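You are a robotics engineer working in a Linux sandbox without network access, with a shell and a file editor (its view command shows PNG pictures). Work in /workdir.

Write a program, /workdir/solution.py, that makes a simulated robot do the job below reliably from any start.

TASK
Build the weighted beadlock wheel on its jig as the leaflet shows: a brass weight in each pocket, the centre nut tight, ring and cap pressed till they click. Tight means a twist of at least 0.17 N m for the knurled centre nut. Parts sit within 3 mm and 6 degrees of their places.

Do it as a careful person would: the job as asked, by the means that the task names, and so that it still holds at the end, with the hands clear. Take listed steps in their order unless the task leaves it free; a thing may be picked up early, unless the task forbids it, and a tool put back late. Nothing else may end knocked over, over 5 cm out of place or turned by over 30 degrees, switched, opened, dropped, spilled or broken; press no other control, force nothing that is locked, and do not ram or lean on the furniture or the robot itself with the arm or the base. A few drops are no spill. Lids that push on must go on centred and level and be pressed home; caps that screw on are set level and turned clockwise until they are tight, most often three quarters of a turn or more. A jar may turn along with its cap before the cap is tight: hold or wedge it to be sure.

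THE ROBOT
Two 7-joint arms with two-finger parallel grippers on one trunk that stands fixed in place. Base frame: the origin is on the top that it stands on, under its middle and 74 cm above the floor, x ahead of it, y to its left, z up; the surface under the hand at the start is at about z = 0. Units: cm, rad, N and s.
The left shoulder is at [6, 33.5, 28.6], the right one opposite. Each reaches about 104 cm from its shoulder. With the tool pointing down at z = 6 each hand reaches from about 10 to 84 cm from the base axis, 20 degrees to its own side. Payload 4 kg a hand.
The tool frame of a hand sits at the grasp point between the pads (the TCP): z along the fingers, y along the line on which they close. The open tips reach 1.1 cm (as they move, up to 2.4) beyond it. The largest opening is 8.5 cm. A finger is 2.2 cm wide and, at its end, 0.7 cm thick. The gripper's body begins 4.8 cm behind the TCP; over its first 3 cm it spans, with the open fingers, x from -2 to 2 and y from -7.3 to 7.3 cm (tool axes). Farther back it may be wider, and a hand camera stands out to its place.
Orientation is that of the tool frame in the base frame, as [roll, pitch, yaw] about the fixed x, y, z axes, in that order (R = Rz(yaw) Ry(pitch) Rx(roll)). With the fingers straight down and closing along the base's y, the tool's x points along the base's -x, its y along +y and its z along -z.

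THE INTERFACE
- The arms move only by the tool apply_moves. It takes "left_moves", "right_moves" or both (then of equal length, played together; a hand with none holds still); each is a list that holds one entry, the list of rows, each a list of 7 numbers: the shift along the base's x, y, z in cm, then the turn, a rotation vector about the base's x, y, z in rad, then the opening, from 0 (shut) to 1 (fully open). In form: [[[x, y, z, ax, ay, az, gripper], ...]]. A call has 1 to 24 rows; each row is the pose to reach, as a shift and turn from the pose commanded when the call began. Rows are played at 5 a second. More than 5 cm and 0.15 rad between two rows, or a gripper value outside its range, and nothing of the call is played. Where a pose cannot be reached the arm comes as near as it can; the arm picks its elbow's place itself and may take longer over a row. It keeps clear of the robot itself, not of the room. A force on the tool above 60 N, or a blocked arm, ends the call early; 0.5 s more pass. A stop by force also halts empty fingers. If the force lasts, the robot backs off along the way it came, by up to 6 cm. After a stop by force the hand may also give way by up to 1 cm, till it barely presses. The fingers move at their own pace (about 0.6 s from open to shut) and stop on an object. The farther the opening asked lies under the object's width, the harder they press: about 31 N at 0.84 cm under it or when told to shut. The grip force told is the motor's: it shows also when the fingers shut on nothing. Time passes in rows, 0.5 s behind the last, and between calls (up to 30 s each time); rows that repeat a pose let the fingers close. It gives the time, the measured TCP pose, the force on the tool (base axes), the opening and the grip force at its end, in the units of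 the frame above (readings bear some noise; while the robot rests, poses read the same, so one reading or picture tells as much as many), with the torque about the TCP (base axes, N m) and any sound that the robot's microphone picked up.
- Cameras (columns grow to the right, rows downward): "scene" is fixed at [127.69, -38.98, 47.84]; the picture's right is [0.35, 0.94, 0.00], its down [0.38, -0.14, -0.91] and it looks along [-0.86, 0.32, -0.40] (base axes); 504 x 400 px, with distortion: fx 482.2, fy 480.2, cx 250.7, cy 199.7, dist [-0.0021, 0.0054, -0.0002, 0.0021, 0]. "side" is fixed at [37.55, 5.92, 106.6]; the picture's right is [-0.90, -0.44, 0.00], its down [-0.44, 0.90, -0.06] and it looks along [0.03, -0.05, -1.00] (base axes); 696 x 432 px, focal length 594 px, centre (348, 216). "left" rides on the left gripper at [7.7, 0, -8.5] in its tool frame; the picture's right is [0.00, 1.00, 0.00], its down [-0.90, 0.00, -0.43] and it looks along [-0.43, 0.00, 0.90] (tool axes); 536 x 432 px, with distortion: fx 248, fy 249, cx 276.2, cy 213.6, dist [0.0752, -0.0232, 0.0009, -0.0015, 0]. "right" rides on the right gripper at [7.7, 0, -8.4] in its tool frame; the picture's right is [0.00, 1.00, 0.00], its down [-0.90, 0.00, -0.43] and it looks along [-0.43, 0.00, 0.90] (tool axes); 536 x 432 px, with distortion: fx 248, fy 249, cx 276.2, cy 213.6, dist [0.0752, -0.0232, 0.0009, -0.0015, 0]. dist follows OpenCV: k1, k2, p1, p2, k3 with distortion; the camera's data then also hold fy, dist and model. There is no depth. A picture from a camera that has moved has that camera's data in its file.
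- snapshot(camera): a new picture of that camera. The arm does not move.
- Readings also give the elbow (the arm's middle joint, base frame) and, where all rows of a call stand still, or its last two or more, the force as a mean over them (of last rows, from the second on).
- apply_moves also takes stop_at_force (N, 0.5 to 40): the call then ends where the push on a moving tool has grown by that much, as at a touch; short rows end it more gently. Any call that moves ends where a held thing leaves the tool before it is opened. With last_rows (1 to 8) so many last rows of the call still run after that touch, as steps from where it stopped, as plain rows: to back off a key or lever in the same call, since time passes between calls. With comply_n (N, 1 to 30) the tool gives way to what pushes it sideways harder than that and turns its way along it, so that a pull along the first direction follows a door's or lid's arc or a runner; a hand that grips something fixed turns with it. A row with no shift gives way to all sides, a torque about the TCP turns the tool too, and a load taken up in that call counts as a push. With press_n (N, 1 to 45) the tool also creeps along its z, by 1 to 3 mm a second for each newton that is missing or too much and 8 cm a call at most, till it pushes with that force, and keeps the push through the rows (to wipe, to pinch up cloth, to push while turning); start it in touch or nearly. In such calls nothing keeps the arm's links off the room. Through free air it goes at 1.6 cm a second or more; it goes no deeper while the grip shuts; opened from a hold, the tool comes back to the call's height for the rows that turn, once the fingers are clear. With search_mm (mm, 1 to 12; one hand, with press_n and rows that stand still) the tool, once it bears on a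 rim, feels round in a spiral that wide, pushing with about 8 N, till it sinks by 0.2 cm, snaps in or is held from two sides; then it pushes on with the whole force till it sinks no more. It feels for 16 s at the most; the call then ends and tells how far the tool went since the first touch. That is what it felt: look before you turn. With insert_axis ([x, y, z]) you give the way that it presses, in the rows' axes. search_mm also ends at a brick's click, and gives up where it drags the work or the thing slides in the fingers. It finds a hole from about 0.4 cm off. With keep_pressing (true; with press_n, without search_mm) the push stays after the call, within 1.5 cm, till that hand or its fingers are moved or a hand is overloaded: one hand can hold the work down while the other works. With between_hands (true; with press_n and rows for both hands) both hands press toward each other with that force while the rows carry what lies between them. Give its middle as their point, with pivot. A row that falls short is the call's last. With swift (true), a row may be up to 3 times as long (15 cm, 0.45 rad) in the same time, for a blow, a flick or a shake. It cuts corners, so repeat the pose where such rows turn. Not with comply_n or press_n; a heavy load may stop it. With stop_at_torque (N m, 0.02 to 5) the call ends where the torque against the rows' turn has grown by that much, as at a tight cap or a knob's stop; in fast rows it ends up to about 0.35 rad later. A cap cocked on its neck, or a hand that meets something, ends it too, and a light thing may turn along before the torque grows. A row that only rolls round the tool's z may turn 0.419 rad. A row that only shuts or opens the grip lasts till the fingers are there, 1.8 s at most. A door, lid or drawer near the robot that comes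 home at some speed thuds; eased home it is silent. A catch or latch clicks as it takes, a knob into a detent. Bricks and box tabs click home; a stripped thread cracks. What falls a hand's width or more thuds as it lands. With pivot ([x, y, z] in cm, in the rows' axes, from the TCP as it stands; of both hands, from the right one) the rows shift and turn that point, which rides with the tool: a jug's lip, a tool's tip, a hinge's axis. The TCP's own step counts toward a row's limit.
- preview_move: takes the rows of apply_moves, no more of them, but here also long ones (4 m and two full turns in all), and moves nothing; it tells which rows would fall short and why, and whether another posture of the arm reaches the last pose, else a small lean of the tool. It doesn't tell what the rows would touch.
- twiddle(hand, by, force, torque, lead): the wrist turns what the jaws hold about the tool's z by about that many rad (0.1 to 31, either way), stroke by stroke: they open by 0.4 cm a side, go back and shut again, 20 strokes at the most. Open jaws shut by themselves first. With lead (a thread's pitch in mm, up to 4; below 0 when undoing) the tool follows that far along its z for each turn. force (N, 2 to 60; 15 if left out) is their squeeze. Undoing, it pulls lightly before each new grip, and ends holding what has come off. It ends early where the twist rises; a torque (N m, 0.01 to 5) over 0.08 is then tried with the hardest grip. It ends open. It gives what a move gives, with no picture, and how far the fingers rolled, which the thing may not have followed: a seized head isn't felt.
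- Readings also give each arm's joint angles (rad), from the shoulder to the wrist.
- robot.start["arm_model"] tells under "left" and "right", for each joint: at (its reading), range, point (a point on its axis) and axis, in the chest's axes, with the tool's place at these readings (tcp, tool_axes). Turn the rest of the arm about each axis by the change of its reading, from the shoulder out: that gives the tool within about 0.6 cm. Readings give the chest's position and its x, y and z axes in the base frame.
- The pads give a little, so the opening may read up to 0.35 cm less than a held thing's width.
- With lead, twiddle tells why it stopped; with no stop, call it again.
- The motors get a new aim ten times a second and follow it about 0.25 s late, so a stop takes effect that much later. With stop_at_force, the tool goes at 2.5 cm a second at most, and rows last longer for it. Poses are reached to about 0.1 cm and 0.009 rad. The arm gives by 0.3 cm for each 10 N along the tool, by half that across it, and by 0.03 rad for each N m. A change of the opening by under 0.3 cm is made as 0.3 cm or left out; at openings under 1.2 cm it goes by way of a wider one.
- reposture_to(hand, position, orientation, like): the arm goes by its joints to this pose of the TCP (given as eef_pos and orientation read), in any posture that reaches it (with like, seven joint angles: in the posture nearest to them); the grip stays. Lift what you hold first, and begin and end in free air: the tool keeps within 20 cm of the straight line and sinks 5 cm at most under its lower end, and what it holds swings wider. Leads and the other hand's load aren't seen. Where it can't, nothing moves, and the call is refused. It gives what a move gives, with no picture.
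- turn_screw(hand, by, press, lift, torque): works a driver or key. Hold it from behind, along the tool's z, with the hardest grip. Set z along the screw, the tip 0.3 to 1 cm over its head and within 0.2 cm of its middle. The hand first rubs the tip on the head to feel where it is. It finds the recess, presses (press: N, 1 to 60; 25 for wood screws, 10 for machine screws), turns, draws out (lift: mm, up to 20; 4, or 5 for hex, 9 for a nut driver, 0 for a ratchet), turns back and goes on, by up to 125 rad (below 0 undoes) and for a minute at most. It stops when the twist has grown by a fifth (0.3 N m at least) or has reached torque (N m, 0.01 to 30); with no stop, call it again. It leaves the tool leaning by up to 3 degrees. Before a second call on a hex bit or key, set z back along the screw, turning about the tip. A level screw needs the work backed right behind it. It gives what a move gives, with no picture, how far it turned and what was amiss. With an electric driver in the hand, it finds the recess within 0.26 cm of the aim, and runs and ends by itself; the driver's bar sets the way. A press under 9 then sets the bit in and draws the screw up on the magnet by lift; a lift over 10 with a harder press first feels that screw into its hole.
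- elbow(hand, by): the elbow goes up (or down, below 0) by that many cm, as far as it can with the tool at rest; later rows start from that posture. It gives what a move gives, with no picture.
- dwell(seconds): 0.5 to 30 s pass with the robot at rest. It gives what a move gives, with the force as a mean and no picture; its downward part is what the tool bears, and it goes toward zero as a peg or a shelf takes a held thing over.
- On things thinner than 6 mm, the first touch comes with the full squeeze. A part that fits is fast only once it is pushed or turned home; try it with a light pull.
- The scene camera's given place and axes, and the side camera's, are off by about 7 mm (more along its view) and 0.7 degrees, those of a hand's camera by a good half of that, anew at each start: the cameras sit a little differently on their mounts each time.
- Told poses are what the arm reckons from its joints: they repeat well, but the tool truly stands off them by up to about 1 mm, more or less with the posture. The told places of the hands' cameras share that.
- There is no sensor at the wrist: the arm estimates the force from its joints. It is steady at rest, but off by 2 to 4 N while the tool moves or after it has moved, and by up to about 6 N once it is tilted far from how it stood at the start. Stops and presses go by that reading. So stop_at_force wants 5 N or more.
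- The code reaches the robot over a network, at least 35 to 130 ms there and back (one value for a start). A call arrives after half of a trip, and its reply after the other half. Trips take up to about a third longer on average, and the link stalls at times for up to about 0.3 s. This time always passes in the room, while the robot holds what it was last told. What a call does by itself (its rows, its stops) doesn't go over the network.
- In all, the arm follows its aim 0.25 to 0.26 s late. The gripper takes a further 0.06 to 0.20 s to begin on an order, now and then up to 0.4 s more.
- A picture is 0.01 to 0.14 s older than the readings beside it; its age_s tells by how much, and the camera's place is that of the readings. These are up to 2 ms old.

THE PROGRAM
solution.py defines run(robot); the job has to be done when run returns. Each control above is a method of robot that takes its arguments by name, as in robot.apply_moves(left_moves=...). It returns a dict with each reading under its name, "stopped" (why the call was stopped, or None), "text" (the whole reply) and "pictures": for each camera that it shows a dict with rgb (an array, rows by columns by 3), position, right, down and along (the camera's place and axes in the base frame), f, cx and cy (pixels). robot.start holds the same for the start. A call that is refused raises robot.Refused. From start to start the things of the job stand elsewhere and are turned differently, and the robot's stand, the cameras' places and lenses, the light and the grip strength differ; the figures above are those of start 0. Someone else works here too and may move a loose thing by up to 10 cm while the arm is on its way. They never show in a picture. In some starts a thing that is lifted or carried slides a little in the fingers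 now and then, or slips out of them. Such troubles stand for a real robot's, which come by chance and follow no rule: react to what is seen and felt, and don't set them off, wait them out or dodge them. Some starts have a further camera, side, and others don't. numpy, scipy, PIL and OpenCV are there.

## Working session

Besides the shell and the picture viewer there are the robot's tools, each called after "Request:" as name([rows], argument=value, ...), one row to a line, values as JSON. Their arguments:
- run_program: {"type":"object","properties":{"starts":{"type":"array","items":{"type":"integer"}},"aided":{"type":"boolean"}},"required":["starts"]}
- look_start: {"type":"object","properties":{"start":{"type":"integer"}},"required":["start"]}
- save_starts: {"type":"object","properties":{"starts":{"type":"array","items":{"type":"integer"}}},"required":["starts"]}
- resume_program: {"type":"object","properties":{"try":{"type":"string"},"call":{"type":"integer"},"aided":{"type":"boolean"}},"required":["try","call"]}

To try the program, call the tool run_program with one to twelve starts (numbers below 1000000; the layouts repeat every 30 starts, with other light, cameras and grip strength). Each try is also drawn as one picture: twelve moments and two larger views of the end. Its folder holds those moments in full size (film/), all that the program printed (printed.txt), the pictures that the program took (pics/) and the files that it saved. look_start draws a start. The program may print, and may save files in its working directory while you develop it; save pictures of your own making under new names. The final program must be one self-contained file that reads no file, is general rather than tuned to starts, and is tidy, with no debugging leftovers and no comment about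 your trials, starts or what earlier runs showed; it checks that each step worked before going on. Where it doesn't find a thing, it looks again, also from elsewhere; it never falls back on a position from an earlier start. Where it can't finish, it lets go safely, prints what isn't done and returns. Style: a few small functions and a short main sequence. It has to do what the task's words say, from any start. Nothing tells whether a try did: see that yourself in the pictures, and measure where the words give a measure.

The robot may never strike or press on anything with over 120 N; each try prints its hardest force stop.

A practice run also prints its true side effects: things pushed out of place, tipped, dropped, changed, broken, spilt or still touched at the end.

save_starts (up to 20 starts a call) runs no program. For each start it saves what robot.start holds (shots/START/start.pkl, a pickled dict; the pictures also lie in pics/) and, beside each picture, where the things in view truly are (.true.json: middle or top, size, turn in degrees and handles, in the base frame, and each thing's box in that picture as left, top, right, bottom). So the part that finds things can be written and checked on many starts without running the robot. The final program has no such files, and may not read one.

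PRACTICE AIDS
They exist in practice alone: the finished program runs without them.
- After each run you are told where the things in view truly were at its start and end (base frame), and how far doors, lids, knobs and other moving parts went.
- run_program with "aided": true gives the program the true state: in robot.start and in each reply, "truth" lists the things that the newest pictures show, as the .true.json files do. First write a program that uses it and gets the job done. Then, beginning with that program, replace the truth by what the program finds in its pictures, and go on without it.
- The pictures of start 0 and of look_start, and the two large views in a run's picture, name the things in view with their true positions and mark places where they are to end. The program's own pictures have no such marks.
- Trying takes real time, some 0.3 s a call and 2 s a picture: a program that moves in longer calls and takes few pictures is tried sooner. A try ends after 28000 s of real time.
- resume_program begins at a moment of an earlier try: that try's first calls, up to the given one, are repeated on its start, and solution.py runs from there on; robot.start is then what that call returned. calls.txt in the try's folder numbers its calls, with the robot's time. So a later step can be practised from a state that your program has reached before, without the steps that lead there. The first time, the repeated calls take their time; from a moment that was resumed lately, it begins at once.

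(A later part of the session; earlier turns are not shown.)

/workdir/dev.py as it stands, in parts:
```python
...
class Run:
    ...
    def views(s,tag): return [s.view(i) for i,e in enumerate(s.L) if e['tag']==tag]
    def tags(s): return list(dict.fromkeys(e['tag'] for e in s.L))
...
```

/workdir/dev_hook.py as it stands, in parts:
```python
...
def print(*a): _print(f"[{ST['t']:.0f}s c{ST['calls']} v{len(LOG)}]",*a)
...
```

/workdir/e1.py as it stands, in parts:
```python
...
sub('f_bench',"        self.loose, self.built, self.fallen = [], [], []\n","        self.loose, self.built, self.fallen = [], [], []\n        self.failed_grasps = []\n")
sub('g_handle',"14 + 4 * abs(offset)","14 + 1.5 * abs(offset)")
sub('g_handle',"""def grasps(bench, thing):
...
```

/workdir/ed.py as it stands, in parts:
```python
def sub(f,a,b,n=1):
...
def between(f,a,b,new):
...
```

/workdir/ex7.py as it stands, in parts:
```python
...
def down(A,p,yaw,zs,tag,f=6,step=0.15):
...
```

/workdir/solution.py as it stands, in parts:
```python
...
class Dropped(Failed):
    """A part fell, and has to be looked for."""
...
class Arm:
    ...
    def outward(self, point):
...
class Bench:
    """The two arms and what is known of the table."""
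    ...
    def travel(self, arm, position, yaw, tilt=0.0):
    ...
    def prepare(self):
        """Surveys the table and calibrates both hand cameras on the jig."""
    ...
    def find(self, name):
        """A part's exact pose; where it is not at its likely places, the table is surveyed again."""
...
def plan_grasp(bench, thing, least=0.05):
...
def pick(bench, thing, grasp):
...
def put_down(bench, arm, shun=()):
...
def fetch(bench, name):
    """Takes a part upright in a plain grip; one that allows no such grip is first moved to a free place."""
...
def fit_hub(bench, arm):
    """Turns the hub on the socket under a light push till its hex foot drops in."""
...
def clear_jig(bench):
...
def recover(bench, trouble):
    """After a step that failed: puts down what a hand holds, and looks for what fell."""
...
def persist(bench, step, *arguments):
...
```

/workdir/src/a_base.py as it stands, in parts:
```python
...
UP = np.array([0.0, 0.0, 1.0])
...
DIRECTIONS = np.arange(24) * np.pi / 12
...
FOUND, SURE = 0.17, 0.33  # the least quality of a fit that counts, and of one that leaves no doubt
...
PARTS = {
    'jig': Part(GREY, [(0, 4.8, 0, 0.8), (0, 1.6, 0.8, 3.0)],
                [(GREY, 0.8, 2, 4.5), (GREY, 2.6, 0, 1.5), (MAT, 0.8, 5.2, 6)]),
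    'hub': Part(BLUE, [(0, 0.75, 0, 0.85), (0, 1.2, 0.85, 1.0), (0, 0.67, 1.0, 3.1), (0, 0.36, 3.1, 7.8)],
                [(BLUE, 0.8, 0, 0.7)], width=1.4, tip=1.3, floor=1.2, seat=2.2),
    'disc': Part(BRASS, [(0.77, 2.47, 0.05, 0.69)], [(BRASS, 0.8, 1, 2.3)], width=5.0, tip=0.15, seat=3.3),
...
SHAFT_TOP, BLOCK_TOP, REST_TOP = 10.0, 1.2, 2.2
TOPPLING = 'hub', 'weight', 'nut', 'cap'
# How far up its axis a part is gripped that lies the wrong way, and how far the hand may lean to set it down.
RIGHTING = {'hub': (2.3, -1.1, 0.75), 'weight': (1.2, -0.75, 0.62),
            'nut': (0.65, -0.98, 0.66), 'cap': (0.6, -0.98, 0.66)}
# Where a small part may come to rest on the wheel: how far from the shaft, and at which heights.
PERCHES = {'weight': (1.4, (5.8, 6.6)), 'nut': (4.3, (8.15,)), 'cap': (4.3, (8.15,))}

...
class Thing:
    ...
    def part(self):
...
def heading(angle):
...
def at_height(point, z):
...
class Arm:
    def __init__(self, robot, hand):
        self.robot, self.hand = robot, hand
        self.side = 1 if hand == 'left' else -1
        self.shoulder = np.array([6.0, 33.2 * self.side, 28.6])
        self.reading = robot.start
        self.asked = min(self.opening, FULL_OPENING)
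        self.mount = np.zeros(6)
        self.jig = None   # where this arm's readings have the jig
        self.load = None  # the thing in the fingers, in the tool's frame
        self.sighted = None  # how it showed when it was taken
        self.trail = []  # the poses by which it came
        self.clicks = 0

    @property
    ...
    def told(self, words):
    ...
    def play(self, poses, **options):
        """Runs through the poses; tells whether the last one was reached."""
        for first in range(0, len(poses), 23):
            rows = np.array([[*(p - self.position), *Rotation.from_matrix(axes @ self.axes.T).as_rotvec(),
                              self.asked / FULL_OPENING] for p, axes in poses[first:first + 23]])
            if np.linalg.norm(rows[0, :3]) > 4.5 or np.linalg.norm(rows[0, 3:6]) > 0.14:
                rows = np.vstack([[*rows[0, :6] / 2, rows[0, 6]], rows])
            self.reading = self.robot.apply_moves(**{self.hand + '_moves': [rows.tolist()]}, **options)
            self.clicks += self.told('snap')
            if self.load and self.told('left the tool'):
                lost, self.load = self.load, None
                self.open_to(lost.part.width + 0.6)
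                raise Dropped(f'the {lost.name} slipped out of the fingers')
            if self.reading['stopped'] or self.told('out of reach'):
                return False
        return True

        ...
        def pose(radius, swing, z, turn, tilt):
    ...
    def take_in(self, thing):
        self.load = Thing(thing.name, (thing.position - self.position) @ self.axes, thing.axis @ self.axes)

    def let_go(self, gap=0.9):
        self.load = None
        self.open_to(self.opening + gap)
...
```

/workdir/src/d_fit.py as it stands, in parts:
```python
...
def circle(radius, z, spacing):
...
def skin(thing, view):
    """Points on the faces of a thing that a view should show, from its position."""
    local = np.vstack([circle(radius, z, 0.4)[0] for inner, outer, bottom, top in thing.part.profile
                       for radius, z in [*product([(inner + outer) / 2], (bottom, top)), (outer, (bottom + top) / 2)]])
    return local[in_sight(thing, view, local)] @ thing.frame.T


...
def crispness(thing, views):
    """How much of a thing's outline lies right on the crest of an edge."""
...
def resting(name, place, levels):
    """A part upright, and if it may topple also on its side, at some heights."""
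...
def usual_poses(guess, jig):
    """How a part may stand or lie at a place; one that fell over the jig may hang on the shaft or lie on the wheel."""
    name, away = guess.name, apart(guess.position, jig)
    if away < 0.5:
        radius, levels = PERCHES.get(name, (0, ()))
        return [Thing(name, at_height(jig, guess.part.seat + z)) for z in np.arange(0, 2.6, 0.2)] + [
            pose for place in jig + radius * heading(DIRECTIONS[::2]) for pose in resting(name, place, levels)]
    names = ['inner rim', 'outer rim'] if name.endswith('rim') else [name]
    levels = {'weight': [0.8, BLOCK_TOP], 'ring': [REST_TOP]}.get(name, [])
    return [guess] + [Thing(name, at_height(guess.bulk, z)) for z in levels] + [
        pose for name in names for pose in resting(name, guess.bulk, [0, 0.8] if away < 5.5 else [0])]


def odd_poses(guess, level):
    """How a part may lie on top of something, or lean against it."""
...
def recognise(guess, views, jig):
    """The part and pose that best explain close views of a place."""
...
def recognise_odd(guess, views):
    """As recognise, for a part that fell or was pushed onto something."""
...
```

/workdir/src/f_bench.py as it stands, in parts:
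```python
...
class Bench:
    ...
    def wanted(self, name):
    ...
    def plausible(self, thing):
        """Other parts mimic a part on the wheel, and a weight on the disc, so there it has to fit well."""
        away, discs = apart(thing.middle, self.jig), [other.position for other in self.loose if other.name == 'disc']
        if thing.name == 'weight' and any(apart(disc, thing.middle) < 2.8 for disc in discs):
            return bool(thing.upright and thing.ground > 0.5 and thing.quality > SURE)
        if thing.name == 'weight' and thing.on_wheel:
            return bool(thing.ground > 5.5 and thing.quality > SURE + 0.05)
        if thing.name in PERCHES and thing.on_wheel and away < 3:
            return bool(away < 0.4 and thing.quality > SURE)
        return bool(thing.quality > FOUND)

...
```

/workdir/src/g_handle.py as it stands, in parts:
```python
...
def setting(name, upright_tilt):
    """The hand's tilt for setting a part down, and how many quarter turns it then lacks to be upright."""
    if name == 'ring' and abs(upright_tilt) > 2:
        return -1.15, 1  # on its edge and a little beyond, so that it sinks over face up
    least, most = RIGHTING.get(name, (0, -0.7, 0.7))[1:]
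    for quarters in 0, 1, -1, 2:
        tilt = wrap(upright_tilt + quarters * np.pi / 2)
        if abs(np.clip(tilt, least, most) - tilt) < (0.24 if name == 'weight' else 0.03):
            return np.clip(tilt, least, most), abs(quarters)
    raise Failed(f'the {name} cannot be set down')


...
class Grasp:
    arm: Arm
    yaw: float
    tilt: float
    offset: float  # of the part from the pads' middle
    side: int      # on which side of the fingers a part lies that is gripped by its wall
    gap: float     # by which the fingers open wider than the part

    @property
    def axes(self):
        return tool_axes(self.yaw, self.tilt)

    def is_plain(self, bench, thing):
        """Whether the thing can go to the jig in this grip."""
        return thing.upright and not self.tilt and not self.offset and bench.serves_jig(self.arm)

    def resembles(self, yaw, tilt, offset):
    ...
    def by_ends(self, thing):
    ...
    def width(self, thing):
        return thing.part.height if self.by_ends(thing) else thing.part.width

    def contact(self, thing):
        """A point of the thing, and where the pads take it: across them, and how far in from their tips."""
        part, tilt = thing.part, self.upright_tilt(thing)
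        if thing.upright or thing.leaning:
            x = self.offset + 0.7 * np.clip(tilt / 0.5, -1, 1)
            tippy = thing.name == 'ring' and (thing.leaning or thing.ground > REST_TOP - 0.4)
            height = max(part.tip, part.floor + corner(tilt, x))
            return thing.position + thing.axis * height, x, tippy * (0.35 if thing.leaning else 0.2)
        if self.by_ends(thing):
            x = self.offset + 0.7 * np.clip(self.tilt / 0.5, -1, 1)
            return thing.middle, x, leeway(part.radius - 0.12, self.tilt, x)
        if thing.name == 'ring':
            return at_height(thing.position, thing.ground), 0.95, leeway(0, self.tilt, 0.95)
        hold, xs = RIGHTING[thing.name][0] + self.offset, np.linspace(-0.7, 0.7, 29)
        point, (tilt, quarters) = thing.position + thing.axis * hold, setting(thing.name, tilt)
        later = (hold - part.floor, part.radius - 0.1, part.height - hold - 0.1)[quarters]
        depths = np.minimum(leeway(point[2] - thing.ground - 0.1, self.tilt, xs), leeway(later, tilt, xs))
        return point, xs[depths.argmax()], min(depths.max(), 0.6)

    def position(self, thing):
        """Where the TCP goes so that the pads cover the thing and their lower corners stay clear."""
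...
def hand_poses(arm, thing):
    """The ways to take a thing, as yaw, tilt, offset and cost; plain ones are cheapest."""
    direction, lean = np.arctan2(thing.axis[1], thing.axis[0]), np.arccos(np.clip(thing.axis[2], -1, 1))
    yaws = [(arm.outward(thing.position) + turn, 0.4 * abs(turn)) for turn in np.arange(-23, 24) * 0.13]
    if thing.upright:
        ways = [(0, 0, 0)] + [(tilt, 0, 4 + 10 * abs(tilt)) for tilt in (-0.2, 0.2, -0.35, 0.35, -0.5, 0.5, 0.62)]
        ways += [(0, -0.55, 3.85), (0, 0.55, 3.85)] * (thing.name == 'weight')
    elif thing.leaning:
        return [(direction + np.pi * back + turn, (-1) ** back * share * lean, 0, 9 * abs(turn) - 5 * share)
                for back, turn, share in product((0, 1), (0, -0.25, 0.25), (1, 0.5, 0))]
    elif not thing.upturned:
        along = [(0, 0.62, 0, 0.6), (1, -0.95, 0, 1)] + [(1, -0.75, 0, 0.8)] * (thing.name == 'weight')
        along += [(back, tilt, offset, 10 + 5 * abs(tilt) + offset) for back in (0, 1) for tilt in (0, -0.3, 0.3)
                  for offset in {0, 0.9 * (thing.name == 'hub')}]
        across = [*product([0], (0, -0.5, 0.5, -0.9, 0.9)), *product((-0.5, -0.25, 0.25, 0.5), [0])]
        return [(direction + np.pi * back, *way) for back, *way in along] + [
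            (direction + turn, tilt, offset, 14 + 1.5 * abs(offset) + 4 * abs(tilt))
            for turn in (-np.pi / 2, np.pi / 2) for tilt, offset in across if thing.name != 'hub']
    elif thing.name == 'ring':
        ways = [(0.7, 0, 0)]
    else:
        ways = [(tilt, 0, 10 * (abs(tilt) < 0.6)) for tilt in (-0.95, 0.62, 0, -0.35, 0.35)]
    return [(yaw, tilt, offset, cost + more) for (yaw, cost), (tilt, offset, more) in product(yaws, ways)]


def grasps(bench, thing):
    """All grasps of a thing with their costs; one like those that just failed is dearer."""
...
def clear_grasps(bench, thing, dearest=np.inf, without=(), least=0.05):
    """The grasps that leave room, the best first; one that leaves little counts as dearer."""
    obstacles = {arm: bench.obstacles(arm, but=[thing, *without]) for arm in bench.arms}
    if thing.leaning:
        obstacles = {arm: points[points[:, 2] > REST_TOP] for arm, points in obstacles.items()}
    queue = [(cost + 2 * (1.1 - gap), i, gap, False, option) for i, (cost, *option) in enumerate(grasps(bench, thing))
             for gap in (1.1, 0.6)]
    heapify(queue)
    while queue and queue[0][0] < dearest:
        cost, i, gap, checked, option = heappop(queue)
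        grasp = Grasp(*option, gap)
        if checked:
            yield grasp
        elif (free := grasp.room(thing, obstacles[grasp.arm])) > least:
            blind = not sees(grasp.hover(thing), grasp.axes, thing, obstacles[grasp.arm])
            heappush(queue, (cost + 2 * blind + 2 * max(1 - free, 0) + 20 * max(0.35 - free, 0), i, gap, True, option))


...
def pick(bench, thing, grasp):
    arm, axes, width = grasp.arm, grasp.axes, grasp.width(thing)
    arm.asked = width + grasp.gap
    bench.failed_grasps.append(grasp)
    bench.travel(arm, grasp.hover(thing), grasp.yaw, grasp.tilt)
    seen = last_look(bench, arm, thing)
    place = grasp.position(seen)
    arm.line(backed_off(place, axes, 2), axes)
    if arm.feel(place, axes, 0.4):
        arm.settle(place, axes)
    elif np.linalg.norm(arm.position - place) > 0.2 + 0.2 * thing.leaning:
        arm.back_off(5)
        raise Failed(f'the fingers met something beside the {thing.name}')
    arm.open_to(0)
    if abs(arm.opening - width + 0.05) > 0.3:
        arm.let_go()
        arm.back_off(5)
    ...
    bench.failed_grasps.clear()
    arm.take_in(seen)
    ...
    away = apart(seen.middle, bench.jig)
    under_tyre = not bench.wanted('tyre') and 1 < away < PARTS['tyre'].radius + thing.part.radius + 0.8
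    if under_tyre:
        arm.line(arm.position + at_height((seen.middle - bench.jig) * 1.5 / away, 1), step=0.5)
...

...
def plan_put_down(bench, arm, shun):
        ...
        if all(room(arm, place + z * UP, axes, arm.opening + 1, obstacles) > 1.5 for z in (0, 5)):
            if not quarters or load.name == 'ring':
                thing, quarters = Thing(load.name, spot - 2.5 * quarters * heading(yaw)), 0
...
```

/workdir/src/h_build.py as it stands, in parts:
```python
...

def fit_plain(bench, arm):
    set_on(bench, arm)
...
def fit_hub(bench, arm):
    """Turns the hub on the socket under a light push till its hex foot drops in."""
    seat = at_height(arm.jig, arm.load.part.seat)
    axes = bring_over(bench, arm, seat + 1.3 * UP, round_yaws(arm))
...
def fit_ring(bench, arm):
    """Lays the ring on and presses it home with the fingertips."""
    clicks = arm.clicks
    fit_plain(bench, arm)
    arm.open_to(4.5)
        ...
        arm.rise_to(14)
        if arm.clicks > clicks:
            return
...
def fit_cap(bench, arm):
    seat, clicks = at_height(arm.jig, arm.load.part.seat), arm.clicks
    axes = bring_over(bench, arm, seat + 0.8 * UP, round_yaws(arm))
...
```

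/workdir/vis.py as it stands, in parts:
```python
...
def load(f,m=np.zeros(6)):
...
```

```bash
cd /workdir; rm -rf src_038; cp -r src src_038; cat > t_e.py <<'E'
from ed import *
A,D,F,G,H=['src/'+n+'.py' for n in('a_base','d_fit','f_bench','g_handle','h_build')]
# A
sub(A,"        self.clicks = 0\n","        self.clicked = False  # whether what it took last has clicked home\n")
sub(A,"""            self.clicks += self.told('snap')
            if self.load and self.told('left the tool'):""","""            self.clicked |= self.told('snap')
            if self.load and self.told('left the tool') and not self.clicked:""")
sub(A,"""thing.axis @ self.axes)

    def let_go""","""thing.axis @ self.axes)
        self.clicked = False

    def let_go""")
sub(H,"    clicks = arm.clicks\n    fit_plain","    fit_plain")
sub(H,"if arm.clicks > clicks:","if arm.clicked:",0)
sub(H,"seat, clicks = at_height(arm.jig, arm.load.part.seat), arm.clicks","seat = at_height(arm.jig, arm.load.part.seat)")
# B
sub(D,"names = ['inner rim', 'outer rim'] if name.endswith('rim') else [name]","names = LOOKALIKES if name in LOOKALIKES else [name]")
sub(A,"TOPPLING = 'hub', 'weight', 'nut', 'cap'\n","TOPPLING = 'hub', 'weight', 'nut', 'cap'\nLOOKALIKES = 'inner rim', 'plate', 'outer rim'\n")
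# C
sub(G,"""    gap: float     # by which the fingers open wider than the part
""","""    gap: float     # by which the fingers open wider than the part
    depth: float   # how far at most they reach past the axis of a part that lies on its side
""")
sub(G,"min(depths.max(), 0.6)","min(depths.max(), self.depth)")
between(G,"    queue = [(cost + 2 * (1.1 - gap)","        if checked:","""    fits = [(0, 1.1, 0.6), (1, 0.6, 0.6)] + [(7, 0.6, 0.17)] * (thing.name in TOPPLING and not thing.upright)
    queue = [(cost + more, i, fit, False, option) for i, (cost, *option) in enumerate(grasps(bench, thing))
             for more, *fit in fits]
    heapify(queue)
    while queue and queue[0][0] < dearest:
        cost, i, fit, checked, option = heappop(queue)
        grasp = Grasp(*option, *fit)
""")
sub(G,"0), i, gap, True, option))","0), i, fit, True, option))")
# D
sub(D,'''    """Points on the faces of a thing that a view should show, from its position."""
    local = np.vstack([circle(radius, z, 0.4)[0] for inner, outer, bottom, top in thing.part.profile
''','''    """Points on the faces of a thing that a view should show, from its position; not on the hub's steel shaft."""
    local = np.vstack([circle(radius, z, 0.4)[0] for inner, outer, bottom, top in thing.part.profile if top < 7
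''')
# E
sub(A,"""# Where a small part may come to rest on the wheel: how far from the shaft, and at which heights.
PERCHES = {'weight': (1.4, (5.8, 6.6)), 'nut': (4.3, (8.15,)), 'cap': (4.3, (8.15,))}""",
"""# Where a part may come to rest on the wheel: how far from the shaft, and at which heights.
PERCHES = {'weight': (1.4, [5.8, 6.6]), 'outer rim': (4.3, [8.15]), 'ring': (4.3, [8.4]),
           'nut': (4.3, [8.15]), 'cap': (4.3, [8.15])}""")
sub(F,"""        if thing.name in PERCHES and thing.on_wheel and away < 3:
            return bool(away < 0.4 and thing.quality > SURE)""","""        if thing.name in TOPPLING and away < 3 and not self.wanted('disc'):
            return bool(thing.on_wheel and away < 0.4 and thing.quality > SURE)""")
# H
sub(G,"""    under_tyre = not bench.wanted('tyre') and 1 < away < PARTS['tyre'].radius + thing.part.radius + 0.8
    if under_tyre:""","""    under_tyre = not bench.wanted('tyre') and away < PARTS['tyre'].radius + thing.part.radius + 0.8
    if under_tyre and not thing.on_wheel:""")
E
python t_e.py; sed -n 1,12p ed.py; grep -n "queue" -A1 src/g_handle.py | head -30; cat t_odd.py | head -30
```

```text
def sub(f,a,b,n=1):
    f='src/'+f+'.py' if '.' not in f else f
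    s=open(f).read(); assert s.count(a)>=1,(f,a); open(f,'w').write(s.replace(a,b) if n==0 else s.replace(a,b,n))
def between(f,a,b,new):
    f='src/'+f+'.py' if '.' not in f else f
    s=open(f).read(); i=s.index(a); j=s.index(b,i) if b else len(s); open(f,'w').write(s[:i]+new+s[j:])
135:    queue = [(cost + more, i, fit, False, option) for i, (cost, *option) in enumerate(grasps(bench, thing))
136-             for more, *fit in fits]
137:    heapify(queue)
138:    while queue and queue[0][0] < dearest:
139:        cost, i, fit, checked, option = heappop(queue)
140-        grasp = Grasp(*option, *fit)
--
145:            heappush(queue, (cost + 2 * blind + 2 * max(1 - free, 0) + 20 * max(0.35 - free, 0), i, fit, True, option))
146-
import os; os.environ['OMP_NUM_THREADS']='1'; os.environ['OPENBLAS_NUM_THREADS']='1'
exec(open('dev.py').read())
cv2.setNumThreads(1)
from multiprocessing import Pool
def job(d):
    R=Run(d); out=[]; jig=R.A['left'].jig
    if jig is None: return out
    later=False
    for tag in R.tags():
        later|=tag.startswith('survey') and tag!='survey'
        if not tag.startswith('close'): continue
        w=tag.split(); name=' '.join(w[1:-4]); p=np.array([float(x) for x in w[-3:]]); V=R.views(tag)[:2]
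        if len(V)<2 or V[0].truth is None or apart(p,jig)<1.2: continue
        g=Thing(name,p); c=[t for v in V for t in v.truth if NM[t['name']]==name and apart(t['centre'],p)<3.5]
        c=min(c,key=lambda t:apart(t['centre'],p)) if c else None
        u=recognise(g,V,jig)
        plain=c and c['tilt']<3 and abs(u.middle[2]-c['centre'][2])<.15
        if plain and u.quality>SURE and not (later and hash(tag)%3==0): continue
        t0=time.time(); o=recognise_odd(g,V,np.arange(0.4,2.5,0.4),1.2)
        e=lambda t: (np.linalg.norm(t.middle-c['centre']),np.degrees(np.arccos(np.clip(t.axis[2],-1,1)))) if c else (9,0)
        out.append((d[5:],w[-4],name,bool(plain),c and c['tilt'],u.quality,*e(u),o.quality,*e(o),time.time()-t0))
    return out
with Pool(int(sys.argv[1])) as P: res=sum(P.map(job,sorted(glob.glob('runs/033_*')+glob.glob('runs/030_*')),1),[])
pickle.dump(res,open('odd.pkl','wb'))
```

```bash
cd /workdir; cat > t_e.py <<'E'
from ed import *
A,D,F,G,H=['src/'+n+'.py' for n in('a_base','d_fit','f_bench','g_handle','h_build')]
between(D,"def odd_poses","def best_of",'''def odd_poses(guess, level):
    """How a part may lie on top of something, or lean against it; a flat one may do so face down."""
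    poses = resting(guess.name, guess.bulk, level + np.arange(0.4, 2.5, 0.4))
    if guess.name not in TOPPLING:
        poses += [Thing(guess.name, at_height(guess.bulk, level + guess.part.radius * np.sin(tilt)),
                        np.cos(tilt) * UP + np.sin(tilt) * heading(direction))
                  for tilt, direction in product((0.17, 0.32, 0.47, 0.62), DIRECTIONS)]
    if guess.name in ('plate', 'outer rim'):
        poses += [pose.reversed for pose in [Thing(guess.name, at_height(guess.bulk, level))] + poses[6:30]]
    return poses


''')
E
python t_e.py; cat > t_r.py <<'E'
exec(open('dev.py').read())
def test(d,pat,odd=True,lim=99):
    R=Run('runs/'+d); jig=R.A['left'].jig
    for tag in [t for t in R.tags() if t.startswith('close '+pat)][:lim]:
        w=tag.split(); name=' '.join(w[1:-4]); p=np.array([float(x) for x in w[-3:]]); V=R.views(tag)[:2]
        g=Thing(name,p); t0=time.time(); u=recognise(g,V,jig); o=recognise_odd(u if u.quality>FOUND else g,V) if odd else u
        f=lambda t:f"{t.name} {t.middle} ax{t.axis} q{t.quality:.2f} c{crispness(t,V):.2f}"
        print(d,w[-4],f(u),'|',f(o),round(time.time()-t0))
if __name__=='__main__':
    for a in sys.argv[1:]: test(*a.split(':'))
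E
python t_r.py 038_start244:plate 038_start242:plate 038_start250:ring 038_start246:plate 038_start246:outer 038_start247:plate 038_start247:outer 038_start240:hub
```

```text
038_start244 110 plate [15.86 18.68  0.55] ax[0. 0. 1.] q0.64 c0.62 | plate [15.86 18.68  0.54] ax[0. 0. 1.] q0.64 c0.62 4
038_start244 130 plate [26.06  8.51  0.55] ax[0. 0. 1.] q0.27 c0.22 | plate [26.29  8.72  0.71] ax[ 0.01  0.15 -0.99] q0.67 c0.76 4
038_start244 149 plate [26.33  8.34  0.55] ax[0. 0. 1.] q0.33 c0.26 | plate [26.21  8.64  0.65] ax[-0.02  0.13 -0.99] q0.70 c0.70 4
038_start244 168 plate [26.59  8.81  0.55] ax[0. 0. 1.] q0.28 c0.20 | plate [26.98  8.93  0.69] ax[-0.01  0.16 -0.99] q0.66 c0.76 4
038_start244 187 plate [26.56  8.78  0.55] ax[0. 0. 1.] q0.26 c0.21 | plate [26.99  8.9   0.72] ax[-0.    0.16 -0.99] q0.64 c0.78 4
038_start244 206 plate [27.04  8.51  0.55] ax[0. 0. 1.] q0.32 c0.26 | plate [26.92  8.84  0.66] ax[-0.    0.14 -0.99] q0.69 c0.69 4
038_start244 209 plate [26.94  8.68  1.34] ax[0. 0. 1.] q0.44 c0.36 | plate [26.92  8.76  0.67] ax[-0.    0.14 -0.99] q0.70 c0.72 4
038_start242 200 plate [35.72  8.27  0.55] ax[0. 0. 1.] q0.68 c0.67 | plate [35.72  8.27  0.56] ax[0. 0. 1.] q0.68 c0.67 4
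038_start242 220 outer rim [ 15.55 -20.87   0.61] ax[0. 0. 1.] q0.43 c0.35 | outer rim [ 15.7  -20.87   1.07] ax[ 0.07 -0.02 -1.  ] q0.45 c0.36 11
038_start242 223 outer rim [ 15.53 -20.84   0.61] ax[0. 0. 1.] q0.45 c0.38 | outer rim [ 15.65 -20.86   0.8 ] ax[0. 0. 1.] q0.47 c0.46 9
038_start242 226 outer rim [ 15.74 -20.83   0.61] ax[0. 0. 1.] q0.46 c0.36 | outer rim [ 15.74 -20.84   0.96] ax[0. 0. 1.] q0.52 c0.40 10
038_start242 229 outer rim [ 15.58 -20.89   0.61] ax[0. 0. 1.] q0.44 c0.33 | outer rim [ 15.67 -20.93   0.85] ax[0. 0. 1.] q0.47 c0.43 11
038_start242 232 outer rim [ 15.55 -20.92   0.61] ax[0. 0. 1.] q0.43 c0.35 | outer rim [ 15.66 -20.95   0.85] ax[0. 0. 1.] q0.47 c0.41 10
038_start242 235 outer rim [ 15.72 -20.89   0.61] ax[0. 0. 1.] q0.55 c0.35 | outer rim [ 15.76 -20.91   1.02] ax[ 0.1   0.11 -0.99] q0.56 c0.41 10
038_start250 160 ring [66.41  9.59  2.45] ax[0. 0. 1.] q0.62 c0.56 | ring [66.41  9.58  2.4 ] ax[0. 0. 1.] q0.61 c0.55 4
038_start250 180 ring [49.33 -5.21  2.45] ax[0. 0. 1.] q0.03 c0.10 | ring [50.53 -4.47  2.13] ax[-0.33 -0.49  0.81] q0.01 c0.07 4
038_start250 182 ring [48.63 -3.35  8.64] ax[0. 0. 1.] q0.29 c0.17 | ring [48.77 -3.35  8.65] ax[0.26 0.06 0.96] q0.51 c0.47 4
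038_start250 200 ring [49.54 -4.81  2.45] ax[-0. -0. -1.] q0.01 c0.07 | ring [50.94 -4.65  1.85] ax[ 0.46 -0.25  0.85] q0.03 c0.08 4
038_start250 202 ring [49.43 -2.08  2.45] ax[-0. -0. -1.] q0.08 c0.13 | ring [49.85 -2.53  1.87] ax[-0.51  0.33  0.8 ] q0.08 c0.14 4
038_start250 204 ring [ 67.17 -22.21   0.24] ax[-0. -0. -1.] q0.01 c0.07 | ring [ 67.4  -22.06   1.77] ax[-0.41 -0.41  0.81] q0.02 c0.07 4
038_start250 222 ring [50.13 -2.58  2.45] ax[0. 0. 1.] q0.06 c0.13 | ring [51.16 -2.73  1.91] ax[-0.46  0.34  0.82] q0.05 c0.14 4
038_start250 224 ring [ 69.33 -22.24   0.24] ax[-0. -0. -1.] q0.01 c0.08 | ring [ 70.36 -24.29   1.81] ax[-0.3  -0.54  0.79] q0.02 c0.10 3
038_start250 226 ring [ 69.53 -25.28   0.24] ax[-0. -0. -1.] q0.01 c0.06 | ring [ 67.   -25.13   1.78] ax[-0.28  0.55  0.79] q0.03 c0.09 3
038_start250 244 ring [49.52 -4.93  2.45] ax[-0. -0. -1.] q0.02 c0.07 | ring [50.95 -4.43  2.01] ax[0.51 0.31 0.8 ] q0.03 c0.07 4
038_start250 246 ring [49.1  -2.08  2.45] ax[-0. -0. -1.] q0.06 c0.11 | ring [50.4  -0.11  1.85] ax[-0.42 -0.42  0.8 ] q0.04 c0.12 4
038_start246 123 plate [ 36.2  -10.57   0.55] ax[0. 0. 1.] q0.64 c0.60 | plate [ 36.2  -10.56   0.64] ax[0. 0. 1.] q0.66 c0.64 4
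038_start246 133 outer rim [  4.13 -13.84   0.61] ax[0. 0. 1.] q0.49 c0.44 | outer rim [  4.16 -13.85   1.06] ax[ 0.1  -0.02 -0.99] q0.48 c0.39 8
038_start246 155 outer rim [  6.51 -14.93   0.61] ax[0. 0. 1.] q0.47 c0.37 | outer rim [  6.52 -14.96   1.17] ax[ 0.13  0.02 -0.99] q0.47 c0.38 7
038_start247 246 plate [32.84 11.19  0.55] ax[0. 0. 1.] q0.71 c0.69 | plate [32.84 11.19  0.53] ax[0. 0. 1.] q0.70 c0.69 3
038_start247 256 outer rim [  8.56 -20.06   0.61] ax[0. 0. 1.] q0.55 c0.45 | outer rim [  8.56 -20.06   0.6 ] ax[-0.02 -0.01 -1.  ] q0.57 c0.50 9
038_start247 260 outer rim [ 18.03 -18.05   0.61] ax[0. 0. 1.] q0.51 c0.48 | outer rim [ 18.04 -18.05   0.98] ax[ 0.05  0.06 -1.  ] q0.51 c0.36 8
038_start240 36 hub [52.77  4.67  3.9 ] ax[0. 0. 1.] q0.44 c0.50 | hub [52.77  4.68  3.84] ax[0. 0. 1.] q0.45 c0.52 5
038_start240 41 hub [ 51.63 -11.82   3.9 ] ax[0. 0. 1.] q0.45 c0.49 | hub [ 51.63 -11.82   3.82] ax[0. 0. 1.] q0.46 c0.52 5
038_start240 61 hub [49.95 -1.86  0.87] ax[-0.28  0.95 -0.11] q0.43 c0.35 | hub [49.96 -1.9   0.92] ax[-0.26  0.96 -0.11] q0.39 c0.32 5
038_start240 64 hub [50.21 -1.75  0.87] ax[-0.24  0.96 -0.11] q0.40 c0.29 | hub [50.11 -1.69  1.07] ax[-0.28  0.95 -0.11] q0.38 c0.31 5
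038_start240 67 hub [50.09 -1.72  0.87] ax[-0.28  0.95 -0.11] q0.40 c0.34 | hub [50.1  -1.6   1.11] ax[-0.27  0.96 -0.11] q0.35 c0.28 5
038_start240 70 hub [50.13 -1.79  0.87] ax[-0.28  0.95 -0.11] q0.40 c0.35 | hub [50.15 -1.72  1.09] ax[-0.28  0.95 -0.11] q0.36 c0.31 5
038_start240 73 hub [50.12 -1.79  0.87] ax[-0.27  0.95 -0.11] q0.41 c0.36 | hub [50.12 -1.71  1.03] ax[-0.28  0.95 -0.11] q0.39 c0.32 5
```

```bash
cd /workdir; cat > t_e.py <<'E'
from ed import *
A,D,F,G,H=['src/'+n+'.py' for n in('a_base','d_fit','f_bench','g_handle','h_build')]
between(D,"def odd_poses","def best_of",'''def odd_poses(guess, level):
    """How a part may lie on top of something or lean against it; the plate may also lean on its own boss."""
    leaning = [Thing(guess.name, at_height(guess.bulk, level + guess.part.radius * np.sin(tilt)),
                     np.cos(tilt) * UP + np.sin(tilt) * heading(direction))
               for tilt, direction in product((0.17, 0.32, 0.47, 0.62), DIRECTIONS) if guess.name not in TOPPLING]
    return resting(guess.name, guess.bulk, level + np.arange(0.4, 2.5, 0.4)) + leaning + [
        pose.reversed for pose in leaning[:len(DIRECTIONS)] if guess.name == 'plate']


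''')
sub(G,"    if name == 'ring' and abs(upright_tilt) > 2:","    if name not in TOPPLING and abs(upright_tilt) > 2:")
sub(G,"""        return thing.part.height if self.by_ends(thing) else thing.part.width
""","""        if thing.upturned:
            return 2 * thing.part.radius
        return thing.part.height if self.by_ends(thing) else thing.part.width
""")
sub(G,"        if thing.name == 'ring':\n            return at_height","        if thing.name not in TOPPLING:\n            return at_height")
sub(G,"    elif thing.name == 'ring':\n        ways","    elif thing.name not in TOPPLING:\n        ways")
sub(G,"if not quarters or load.name == 'ring':","if not quarters or load.name not in TOPPLING:")
E
python t_e.py; grep -n "upturned" src/*.py | cut -c1-150; grep -n "c45[0-9]\|c44[0-9]" runs/038_start244/log.txt | cut -c1-100; cat ex_flip.py | head -40; cat mk_ex.py
```

```text
src/a_base.py:118:        return self.name not in TOPPLING and not self.upright and not self.upturned
src/a_base.py:121:    def upturned(self):
src/d_fit.py:174:        return thing if face_down(thing, views) == thing.upturned else thing.reversed
src/g_handle.py:57:        if thing.upturned:
src/g_handle.py:107:    elif not thing.upturned:
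93:[791s c448 v130] stock tyre[39. 37.]0.88 ring[ 40. -24.]0.84 cap[39.  3.]0.92 plate[26.  8.]0.65 
94:[791s c448 v130]    true odd: [('plate', [26.3, 8.6, 0.7], 171)]
95:[791s c448 v130] == plate
96:[804s c452 v132]   inspect plate[26.   8.5] -> plate[26.29  8.68  0.93] ax[-0.01 -0.16  0.99] q0.

def _run(robot):
    b=Bench(robot); b.prepare()
    put_down(b,fetch(b,'ring'))
    for k in range(4):
        try:
            t=b.find('ring')
            if t.upright: b.loose.remove(t); t=t.reversed; b.loose.append(t)
            g=plan_grasp(b,t); pick(b,t,g); print('TRUE',[(x['centre'],x['tilt']) for x in ST['truth'] if x['name']=='beadlock ring'])
            put_down(b,g.arm)
        except Failed as f: print('FAILED',f); recover(b,f)
    b.find('ring')
"""mk_ex.py RUN file: solution.py = src + hook + state of that run + experiment(bench) from file"""
import sys,glob,pickle,base64,os
run,f=sys.argv[1:3]; D=pickle.load(open(run+'/views.pkl','rb'))
S=dict(mount={h:list(map(float,m)) for h,m in D['mount'].items()},jig={h:list(map(float,m)) for h,m in D['jig'].items()})
s=''.join(open(x).read() for x in sorted(glob.glob('src/*.py')))+open('dev_hook.py').read()
s+=f"\nSTATE={S!r}\nMAPB={base64.b64encode(open(run+'/map.npz','rb').read())!r}\nCHECK={D.get('checks',{}).get(int(sys.argv[3])) if len(sys.argv)>3 else None!r}\n"+'''
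def _run(robot):
    import io,base64
    b=Bench(robot); b.survey=Survey.__new__(Survey); M=dict(np.load(io.BytesIO(base64.b64decode(MAPB)))); Survey.wood=property(lambda s,f=Survey.wood.fget:f(s) if hasattr(s,'layers') else M['wood']); b.survey.__dict__.update({k:M[k] for k in('mat','tall','table')})
    for a in b.arms: a.mount=np.array(STATE['mount'][a.hand]); a.jig=np.array(STATE['jig'][a.hand])
    b.jig=b.arms[0].jig; b.built=[Thing('jig',b.jig)]; b.scenery=np.vstack([robot_balls(),scenery_balls(b.survey,b.jig)])
    if CHECK:
        mk=lambda L:[Thing(n,np.array(p),np.array(a),q) for n,p,a,q in L]
        b.loose,b.built,b.pockets,b.filled=mk(CHECK['loose']),mk(CHECK['built']),np.array(CHECK['pockets']),np.array(CHECK['filled']); b.active=b.arms[CHECK['active']]
    experiment(b)
'''+open(f).read()
open('solution.py','w').write(s)
```

```bash
cd /workdir; cat > ex_ph.py <<'E'

def _run(robot):
    b=Bench(robot); b.prepare(); clear_jig(b); b.disturbed=True
    rng=np.random.default_rng(int(abs(robot.start['pictures']['scene']['position'][0])*1e4))
    put_down(b,fetch(b,'plate'))
    for k in range(2):
        try:
            t=b.find('plate')
            if t.upright: b.loose.remove(t); t=t.reversed; t=Thing('plate',at_height(t.position,1.1),t.axis,0.1); b.loose.append(t)
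            g=plan_grasp(b,t); pick(b,t,g); print('TRUE',[(x['centre'],x['tilt']) for x in ST['truth'] if x['name']=='retaining plate'])
            put_down(b,g.arm)
        except Failed as f: print('FAILED',f); recover(b,f)
    b.find('plate')
    left=[2]
    def step(b):
        arm=fetch(b,'hub')
        if left[0]:
            left[0]-=1
            b.travel(arm,at_height(b.jig+rng.uniform(0,5)*heading(rng.uniform(0,6.3)),13),arm.outward(b.jig)); arm.let_go(1.2); print('INJECT'); raise Dropped('the hub was let go')
        fit_hub(b,arm)
    try: persist(b,step); print('hub built')
    except Stuck as s: print('Stopped',s)
E
cat src/*.py dev_hook.py ex_ph.py > solution.py; python -m py_compile solution.py && echo ok
```

```text
ok
```

Request:
run_program(starts=[255,256,257,258,259,260], aided=true)

```text
start 255: the program ran to its end; ended at 702 s after 343 calls; force stops 0; side effects: none; picture: runs/039_start255/film.png
truly, at the start (base frame, cm): hex hub middle [27.7, -28.9, 3.9], turned -119.0 degrees; brass disc middle [15.6, -5.9, 0.4], turned 98.0 degrees; inner rim middle [42.0, -8.9, 0.9], turned 119.0 degrees; trail tyre middle [39.2, 27.7, 1.9], turned -171.0 degrees; retaining plate middle [12.8, 4.5, 0.6], turned 57.0 degrees; spoked outer rim middle [36.2, -49.1, 0.6], turned 72.0 degrees; brass weight middle [29.2, -18.2, 1.1], turned -146.0 degrees; brass weight middle [19.1, -13.4, 1.1], turned 157.0 degrees; brass weight middle [16.3, 22.4, 1.1], turned 78.0 degrees; brass weight middle [36.8, -1.3, 1.1], turned 99.0 degrees; brass weight middle [27.9, -8.8, 1.9], turned -92.0 degrees; brass weight middle [27.2, 19.3, 1.1], turned 151.0 degrees; beadlock ring middle [39.1, -31.1, 2.5], turned -69.0 degrees;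 knurled centre nut middle [22.5, -23.3, 0.8], turned 149.0 degrees; hub cap middle [24.8, -4.0, 0.6], turned -160.0 degrees; leaflet middle [60.5, -15.7, 13.3], turned -88.0 degrees
truly, at the end (base frame, cm): hex hub middle [32.7, -19.2, 0.9], turned -33.0 degrees; brass disc middle [15.6, -5.9, 0.4], turned 98.0 degrees; inner rim middle [42.0, -8.9, 0.9], turned 119.0 degrees; trail tyre middle [39.2, 27.7, 1.9], turned -171.0 degrees; retaining plate middle [58.7, 14.0, 0.6], turned -5.0 degrees; spoked outer rim middle [36.2, -49.1, 0.6], turned 72.0 degrees; brass weight middle [29.2, -18.2, 1.1], turned -146.0 degrees; brass weight middle [19.1, -13.4, 1.1], turned 157.0 degrees; brass weight middle [16.3, 22.4, 1.1], turned 78.0 degrees; brass weight middle [36.8, -1.3, 1.1], turned 99.0 degrees; brass weight middle [38.0, -16.2, 1.1], turned -147.0 degrees; brass weight middle [27.2, 19.3, 1.1], turned 151.0 degrees; beadlock ring middle [39.1, -31.1, 2.5], turned -69.0 degrees; knurled centre nut middle [22.5, -23.3, 0.8], turned 149.0 degrees; hub cap middle [23.5, -5.9, 0.6], turned -147.0 degrees; ring rest middle [37.6, -27.2, 1.1], turned -69.0 degrees

start 256: the program ran to its end; ended at 1008 s after 488 calls; force stops 0; side effects: none; picture: runs/039_start256/film.png
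truly, at the start (base frame, cm): hex hub middle [4.5, -23.6, 3.9], turned 12.0 degrees; brass disc middle [31.2, -28.2, 0.4], turned -12.0 degrees; inner rim middle [17.0, 5.4, 0.9], turned 110.0 degrees; trail tyre middle [33.3, 35.2, 1.9], turned -74.0 degrees; retaining plate middle [32.3, 20.0, 0.6], turned -179.0 degrees; spoked outer rim middle [18.8, -22.4, 0.6], turned 18.0 degrees; brass weight middle [9.6, 7.1, 1.1], turned 53.0 degrees; brass weight middle [15.0, -1.1, 1.1], turned -95.0 degrees; brass weight middle [38.6, -6.2, 1.1], turned -47.0 degrees; brass weight middle [26.0, 8.5, 1.9], turned -110.0 degrees; brass weight middle [35.4, 4.2, 1.1], turned -153.0 degrees; brass weight middle [15.4, 39.3, 1.1], turned -117.0 degrees; beadlock ring middle [28.8, -12.0, 2.5], turned -112.0 degrees; knurled centre nut middle [17.0, -30.8, 0.8], turned 43.0 degrees; hub cap middle [41.4, 0.4, 0.6], turned -41.0 degrees; ring rest middle [30.4, -8.1, 1.1], turned -112.0 degrees
truly, at the end (base frame, cm): hex hub middle [39.9, -12.1, 3.9], turned 50.0 degrees; brass disc middle [31.2, -28.2, 0.4], turned -12.0 degrees; inner rim middle [17.0, 5.4, 0.9], turned 110.0 degrees; trail tyre middle [33.3, 35.2, 1.9], turned -74.0 degrees; retaining plate middle [61.8, 34.4, 0.6], turned -11.0 degrees; spoked outer rim middle [18.8, -22.4, 0.6], turned 18.0 degrees; brass weight middle [9.6, 7.1, 1.1], turned 53.0 degrees; brass weight middle [15.0, -1.1, 1.1], turned -95.0 degrees; brass weight middle [38.6, -6.2, 1.1], turned -47.0 degrees; brass weight middle [15.9, 12.0, 1.1], turned -111.0 degrees; brass weight middle [35.9, 4.0, 1.1], turned -152.0 degrees; brass weight middle [15.4, 39.3, 1.1], turned -117.0 degrees; beadlock ring middle [28.8, -12.0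, 2.5], turned -112.0 degrees; knurled centre nut middle [17.0, -30.8, 0.8], turned 43.0 degrees; hub cap middle [41.4, 0.4, 0.6], turned -41.0 degrees; ring rest middle [30.4, -8.1, 1.1], turned -112.0 degrees

start 257: the program ran to its end; ended at 255 s after 133 calls; force stops 0; side effects: weight plate is still touched; picture: runs/039_start257/film.png
truly, at the start (base frame, cm): hex hub middle [40.0, -15.0, 3.9], turned -2.0 degrees; brass disc middle [54.2, -8.1, 0.4], turned -32.0 degrees; inner rim middle [40.4, 8.5, 0.9], turned 47.0 degrees; trail tyre middle [17.5, 7.9, 1.9], turned 96.0 degrees; retaining plate middle [9.0, -15.7, 0.6], turned -41.0 degrees; spoked outer rim middle [75.3, 9.5, 0.6], turned 66.0 degrees; brass weight middle [54.7, -7.5, 1.8], turned 104.0 degrees; brass weight middle [44.7, -1.3, 1.9], turned 151.0 degrees; brass weight middle [18.3, -18.4, 1.1], turned 158.0 degrees; brass weight middle [31.0, -12.7, 1.1], turned 112.0 degrees; brass weight middle [55.6, -21.8, 1.1], turned 160.0 degrees; brass weight middle [60.9, -10.0, 1.1], turned 69.0 degrees; beadlock ring middle [62.0, 7.7, 2.5], turned -4.0 degrees; knurled centre nut middle [61.0, -17.4, 0.8], turned 83.0 degrees; hub cap middle [73.1, -11.9, 0.6], turned 5.0 degrees; leaflet middle [43.8, 28.5, 13.3], turned 2.0 degrees
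truly, at the end (base frame, cm): hex hub middle [40.0, -15.0, 3.9], turned -2.0 degrees; brass disc middle [54.2, -8.1, 0.4], turned -32.0 degrees; inner rim middle [40.4, 8.5, 0.9], turned 47.0 degrees; trail tyre middle [17.5, 7.9, 1.9], turned 96.0 degrees; retaining plate middle [18.7, -14.0, 10.5], turned -24.0 degrees; spoked outer rim middle [75.3, 9.5, 0.6], turned 66.0 degrees; brass weight middle [54.7, -7.5, 1.8], turned 104.0 degrees; brass weight middle [56.1, -2.0, 1.1], turned 91.0 degrees; brass weight middle [18.3, -18.4, 1.1], turned 158.0 degrees; brass weight middle [31.0, -12.7, 1.1], turned 112.0 degrees; brass weight middle [55.6, -21.8, 1.1], turned 160.0 degrees; brass weight middle [60.9, -10.0, 1.1], turned 69.0 degrees; beadlock ring middle [62.0, 7.7, 2.5], turned -4.0 degrees; knurled centre nut middle [61.0, -17.4, 0.8], turned 83.0 degrees; hub cap middle [73.1, -11.9, 0.6], turned 5.0 degrees; weight block middle [29.0, -5.8, 0.6], turned 0.0 degrees

start 258: the program ran to its end; ended at 862 s after 400 calls; force stops 0; side effects: none; picture: runs/039_start258/film.png
truly, at the start (base frame, cm): hex hub middle [18.3, -3.1, 3.9], turned 8.0 degrees; brass disc middle [11.4, 2.2, 0.4], turned -73.0 degrees; inner rim middle [11.6, 16.0, 0.9], turned 64.0 degrees; trail tyre middle [39.6, 24.3, 1.9], turned -122.0 degrees; retaining plate middle [22.6, -10.0, 0.6], turned 60.0 degrees; spoked outer rim middle [14.4, -19.2, 0.6], turned 71.0 degrees; brass weight middle [37.7, -0.3, 1.1], turned 127.0 degrees; brass weight middle [30.8, -21.2, 1.1], turned 98.0 degrees; brass weight middle [36.3, 4.9, 1.1], turned -81.0 degrees; brass weight middle [44.6, 4.3, 1.1], turned -144.0 degrees; brass weight middle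 [37.4, 9.2, 1.1], turned -140.0 degrees; brass weight middle [40.8, 5.9, 1.1], turned -121.0 degrees; beadlock ring middle [39.9, -27.7, 2.5], turned -76.0 degrees; knurled centre nut middle [31.4, -44.2, 0.8], turned 10.0 degrees; hub cap middle [41.2, -10.9, 0.6], turned -153.0 degrees; leaflet middle [62.2, -2.1, 13.3], turned -99.0 degrees
truly, at the end (base frame, cm): hex hub middle [30.5, -10.0, 6.1], turned 155.0 degrees; brass disc middle [11.4, 2.2, 0.4], turned -73.0 degrees; inner rim middle [11.6, 16.0, 0.9], turned 64.0 degrees; trail tyre middle [39.6, 24.3, 1.9], turned -122.0 degrees; retaining plate middle [62.1, -31.9, 0.6], turned 175.0 degrees; spoked outer rim middle [14.4, -19.2, 0.6], turned 71.0 degrees; brass weight middle [37.7, -0.3, 1.1], turned 127.0 degrees; brass weight middle [30.8, -21.2, 1.1], turned 98.0 degrees; brass weight middle [36.3, 4.9, 1.1], turned -81.0 degrees; brass weight middle [44.6, 4.3, 1.1], turned -144.0 degrees; brass weight middle [37.4, 9.2, 1.1], turned -140.0 degrees; brass weight middle [40.8, 5.9, 1.1], turned -121.0 degrees; beadlock ring middle [39.9, -27.7, 2.5], turned -76.0 degrees; knurled centre nut middle [31.4, -44.2, 0.8], turned 10.0 degrees; hub cap middle [41.2, -10.9, 0.6], turned -153.0 degrees; weight block middle [29.2, 6.0, 0.6], turned -90.0 degrees

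start 259: the program ran to its end; ended at 632 s after 298 calls; force stops 0; side effects: none; picture: runs/039_start259/film.png
truly, at the start (base frame, cm): hex hub middle [19.3, -5.2, 3.9], turned -77.0 degrees; brass disc middle [17.7, 4.2, 0.4], turned -33.0 degrees; inner rim middle [15.5, -15.4, 0.9], turned 7.0 degrees; trail tyre middle [39.0, 26.8, 1.9], turned -90.0 degrees; retaining plate middle [9.2, 10.4, 0.6], turned -65.0 degrees; spoked outer rim middle [32.2, -7.4, 0.6], turned -77.0 degrees; brass weight middle [53.4, 27.4, 1.1], turned -155.0 degrees; brass weight middle [19.6, 33.8, 1.1], turned 77.0 degrees; brass weight middle [40.5, -2.8, 1.1], turned -178.0 degrees; brass weight middle [37.9, 6.5, 1.1], turned 122.0 degrees; brass weight middle [41.7, 13.9, 1.1], turned -56.0 degrees; brass weight middle [14.1, 16.5, 1.1], turned 178.0 degrees; beadlock ring middle [44.3, -17.1, 2.5], turned -86.0 degrees; knurled centre nut middle [39.7, -31.5, 0.8], turned 135.0 degrees; hub cap middle [33.4, -15.4, 0.6], turned -28.0 degrees; weight block middle [29.2, 16.0, 0.6], turned -90.0 degrees
truly, at the end (base frame, cm): hex hub middle [30.5, 0.0, 6.1], turned 95.0 degrees; brass disc middle [17.7, 4.2, 0.4], turned -33.0 degrees; inner rim middle [15.5, -15.4, 0.9], turned 7.0 degrees; trail tyre middle [39.0, 26.8, 1.9], turned -90.0 degrees; retaining plate middle [59.3, -45.8, 0.6], turned 24.0 degrees; spoked outer rim middle [32.2, -7.4, 0.6], turned -77.0 degrees; brass weight middle [53.4, 27.4, 1.1], turned -155.0 degrees; brass weight middle [19.6, 33.8, 1.1], turned 77.0 degrees; brass weight middle [40.5, -2.8, 1.1], turned -178.0 degrees; brass weight middle [37.9, 6.5, 1.1], turned 122.0 degrees; brass weight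 middle [41.7, 13.9, 1.1], turned -56.0 degrees; brass weight middle [14.1, 16.5, 1.1], turned 178.0 degrees; beadlock ring middle [44.3, -17.1, 2.5], turned -86.0 degrees; knurled centre nut middle [39.7, -31.5, 0.8], turned 135.0 degrees; hub cap middle [33.4, -15.4, 0.6], turned -28.0 degrees; weight block middle [29.2, 16.0, 0.6], turned -90.0 degrees

start 260: the program ran to its end; ended at 688 s after 321 calls; force stops 0; side effects: none; picture: runs/039_start260/film.png
truly, at the start (base frame, cm): hex hub middle [43.9, -39.9, 3.9], turned 81.0 degrees; brass disc middle [50.5, -29.7, 0.4], turned -176.0 degrees; inner rim middle [17.7, 39.3, 0.9], turned 152.0 degrees; trail tyre middle [37.8, 32.0, 1.9], turned 85.0 degrees; retaining plate middle [24.2, 26.9, 0.6], turned 20.0 degrees; spoked outer rim middle [12.7, -2.6, 0.6], turned 113.0 degrees; brass weight middle [29.7, -12.1, 1.1], turned 33.0 degrees; brass weight middle [28.7, -1.9, 1.9], turned -7.0 degrees; brass weight middle [41.9, 20.0, 1.1], turned 148.0 degrees; brass weight middle [50.7, 23.3, 1.1], turned -15.0 degrees; brass weight middle [45.6, 5.9, 1.1], turned 12.0 degrees; brass weight middle [33.1, -8.8, 1.1], turned 173.0 degrees; beadlock ring middle [41.2, -9.0, 2.5], turned -100.0 degrees; knurled centre nut middle [24.7, -8.6, 0.8], turned -98.0 degrees; hub cap middle [15.7, -17.5, 0.6], turned 86.0 degrees; leaflet middle [60.4, -1.5, 13.3], turned -81.0 degrees
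truly, at the end (base frame, cm): hex hub middle [33.0, 9.2, 0.8], turned 99.0 degrees; brass disc middle [50.5, -29.7, 0.4], turned -176.0 degrees; inner rim middle [17.7, 39.3, 0.9], turned 152.0 degrees; trail tyre middle [37.8, 32.0, 1.9], turned 85.0 degrees; retaining plate middle [62.2, -29.7, 0.6], turned 89.0 degrees; spoked outer rim middle [12.7, -2.6, 0.6], turned 113.0 degrees; brass weight middle [29.7, -12.1, 1.1], turned 33.0 degrees; brass weight middle [38.1, 6.1, 1.1], turned 22.0 degrees; brass weight middle [41.9, 20.0, 1.1], turned 148.0 degrees; brass weight middle [50.7, 23.3, 1.1], turned -15.0 degrees; brass weight middle [45.6, 5.9, 1.1], turned 12.0 degrees; brass weight middle [33.1, -8.8, 1.1], turned 173.0 degrees; beadlock ring middle [41.2, -9.0, 2.5], turned -100.0 degrees; knurled centre nut middle [24.7, -8.6, 0.8], turned -98.0 degrees; hub cap middle [15.7, -17.5, 0.6], turned 86.0 degrees; weight block middle [29.2, 16.3, 0.6], turned -89.0 degrees
```

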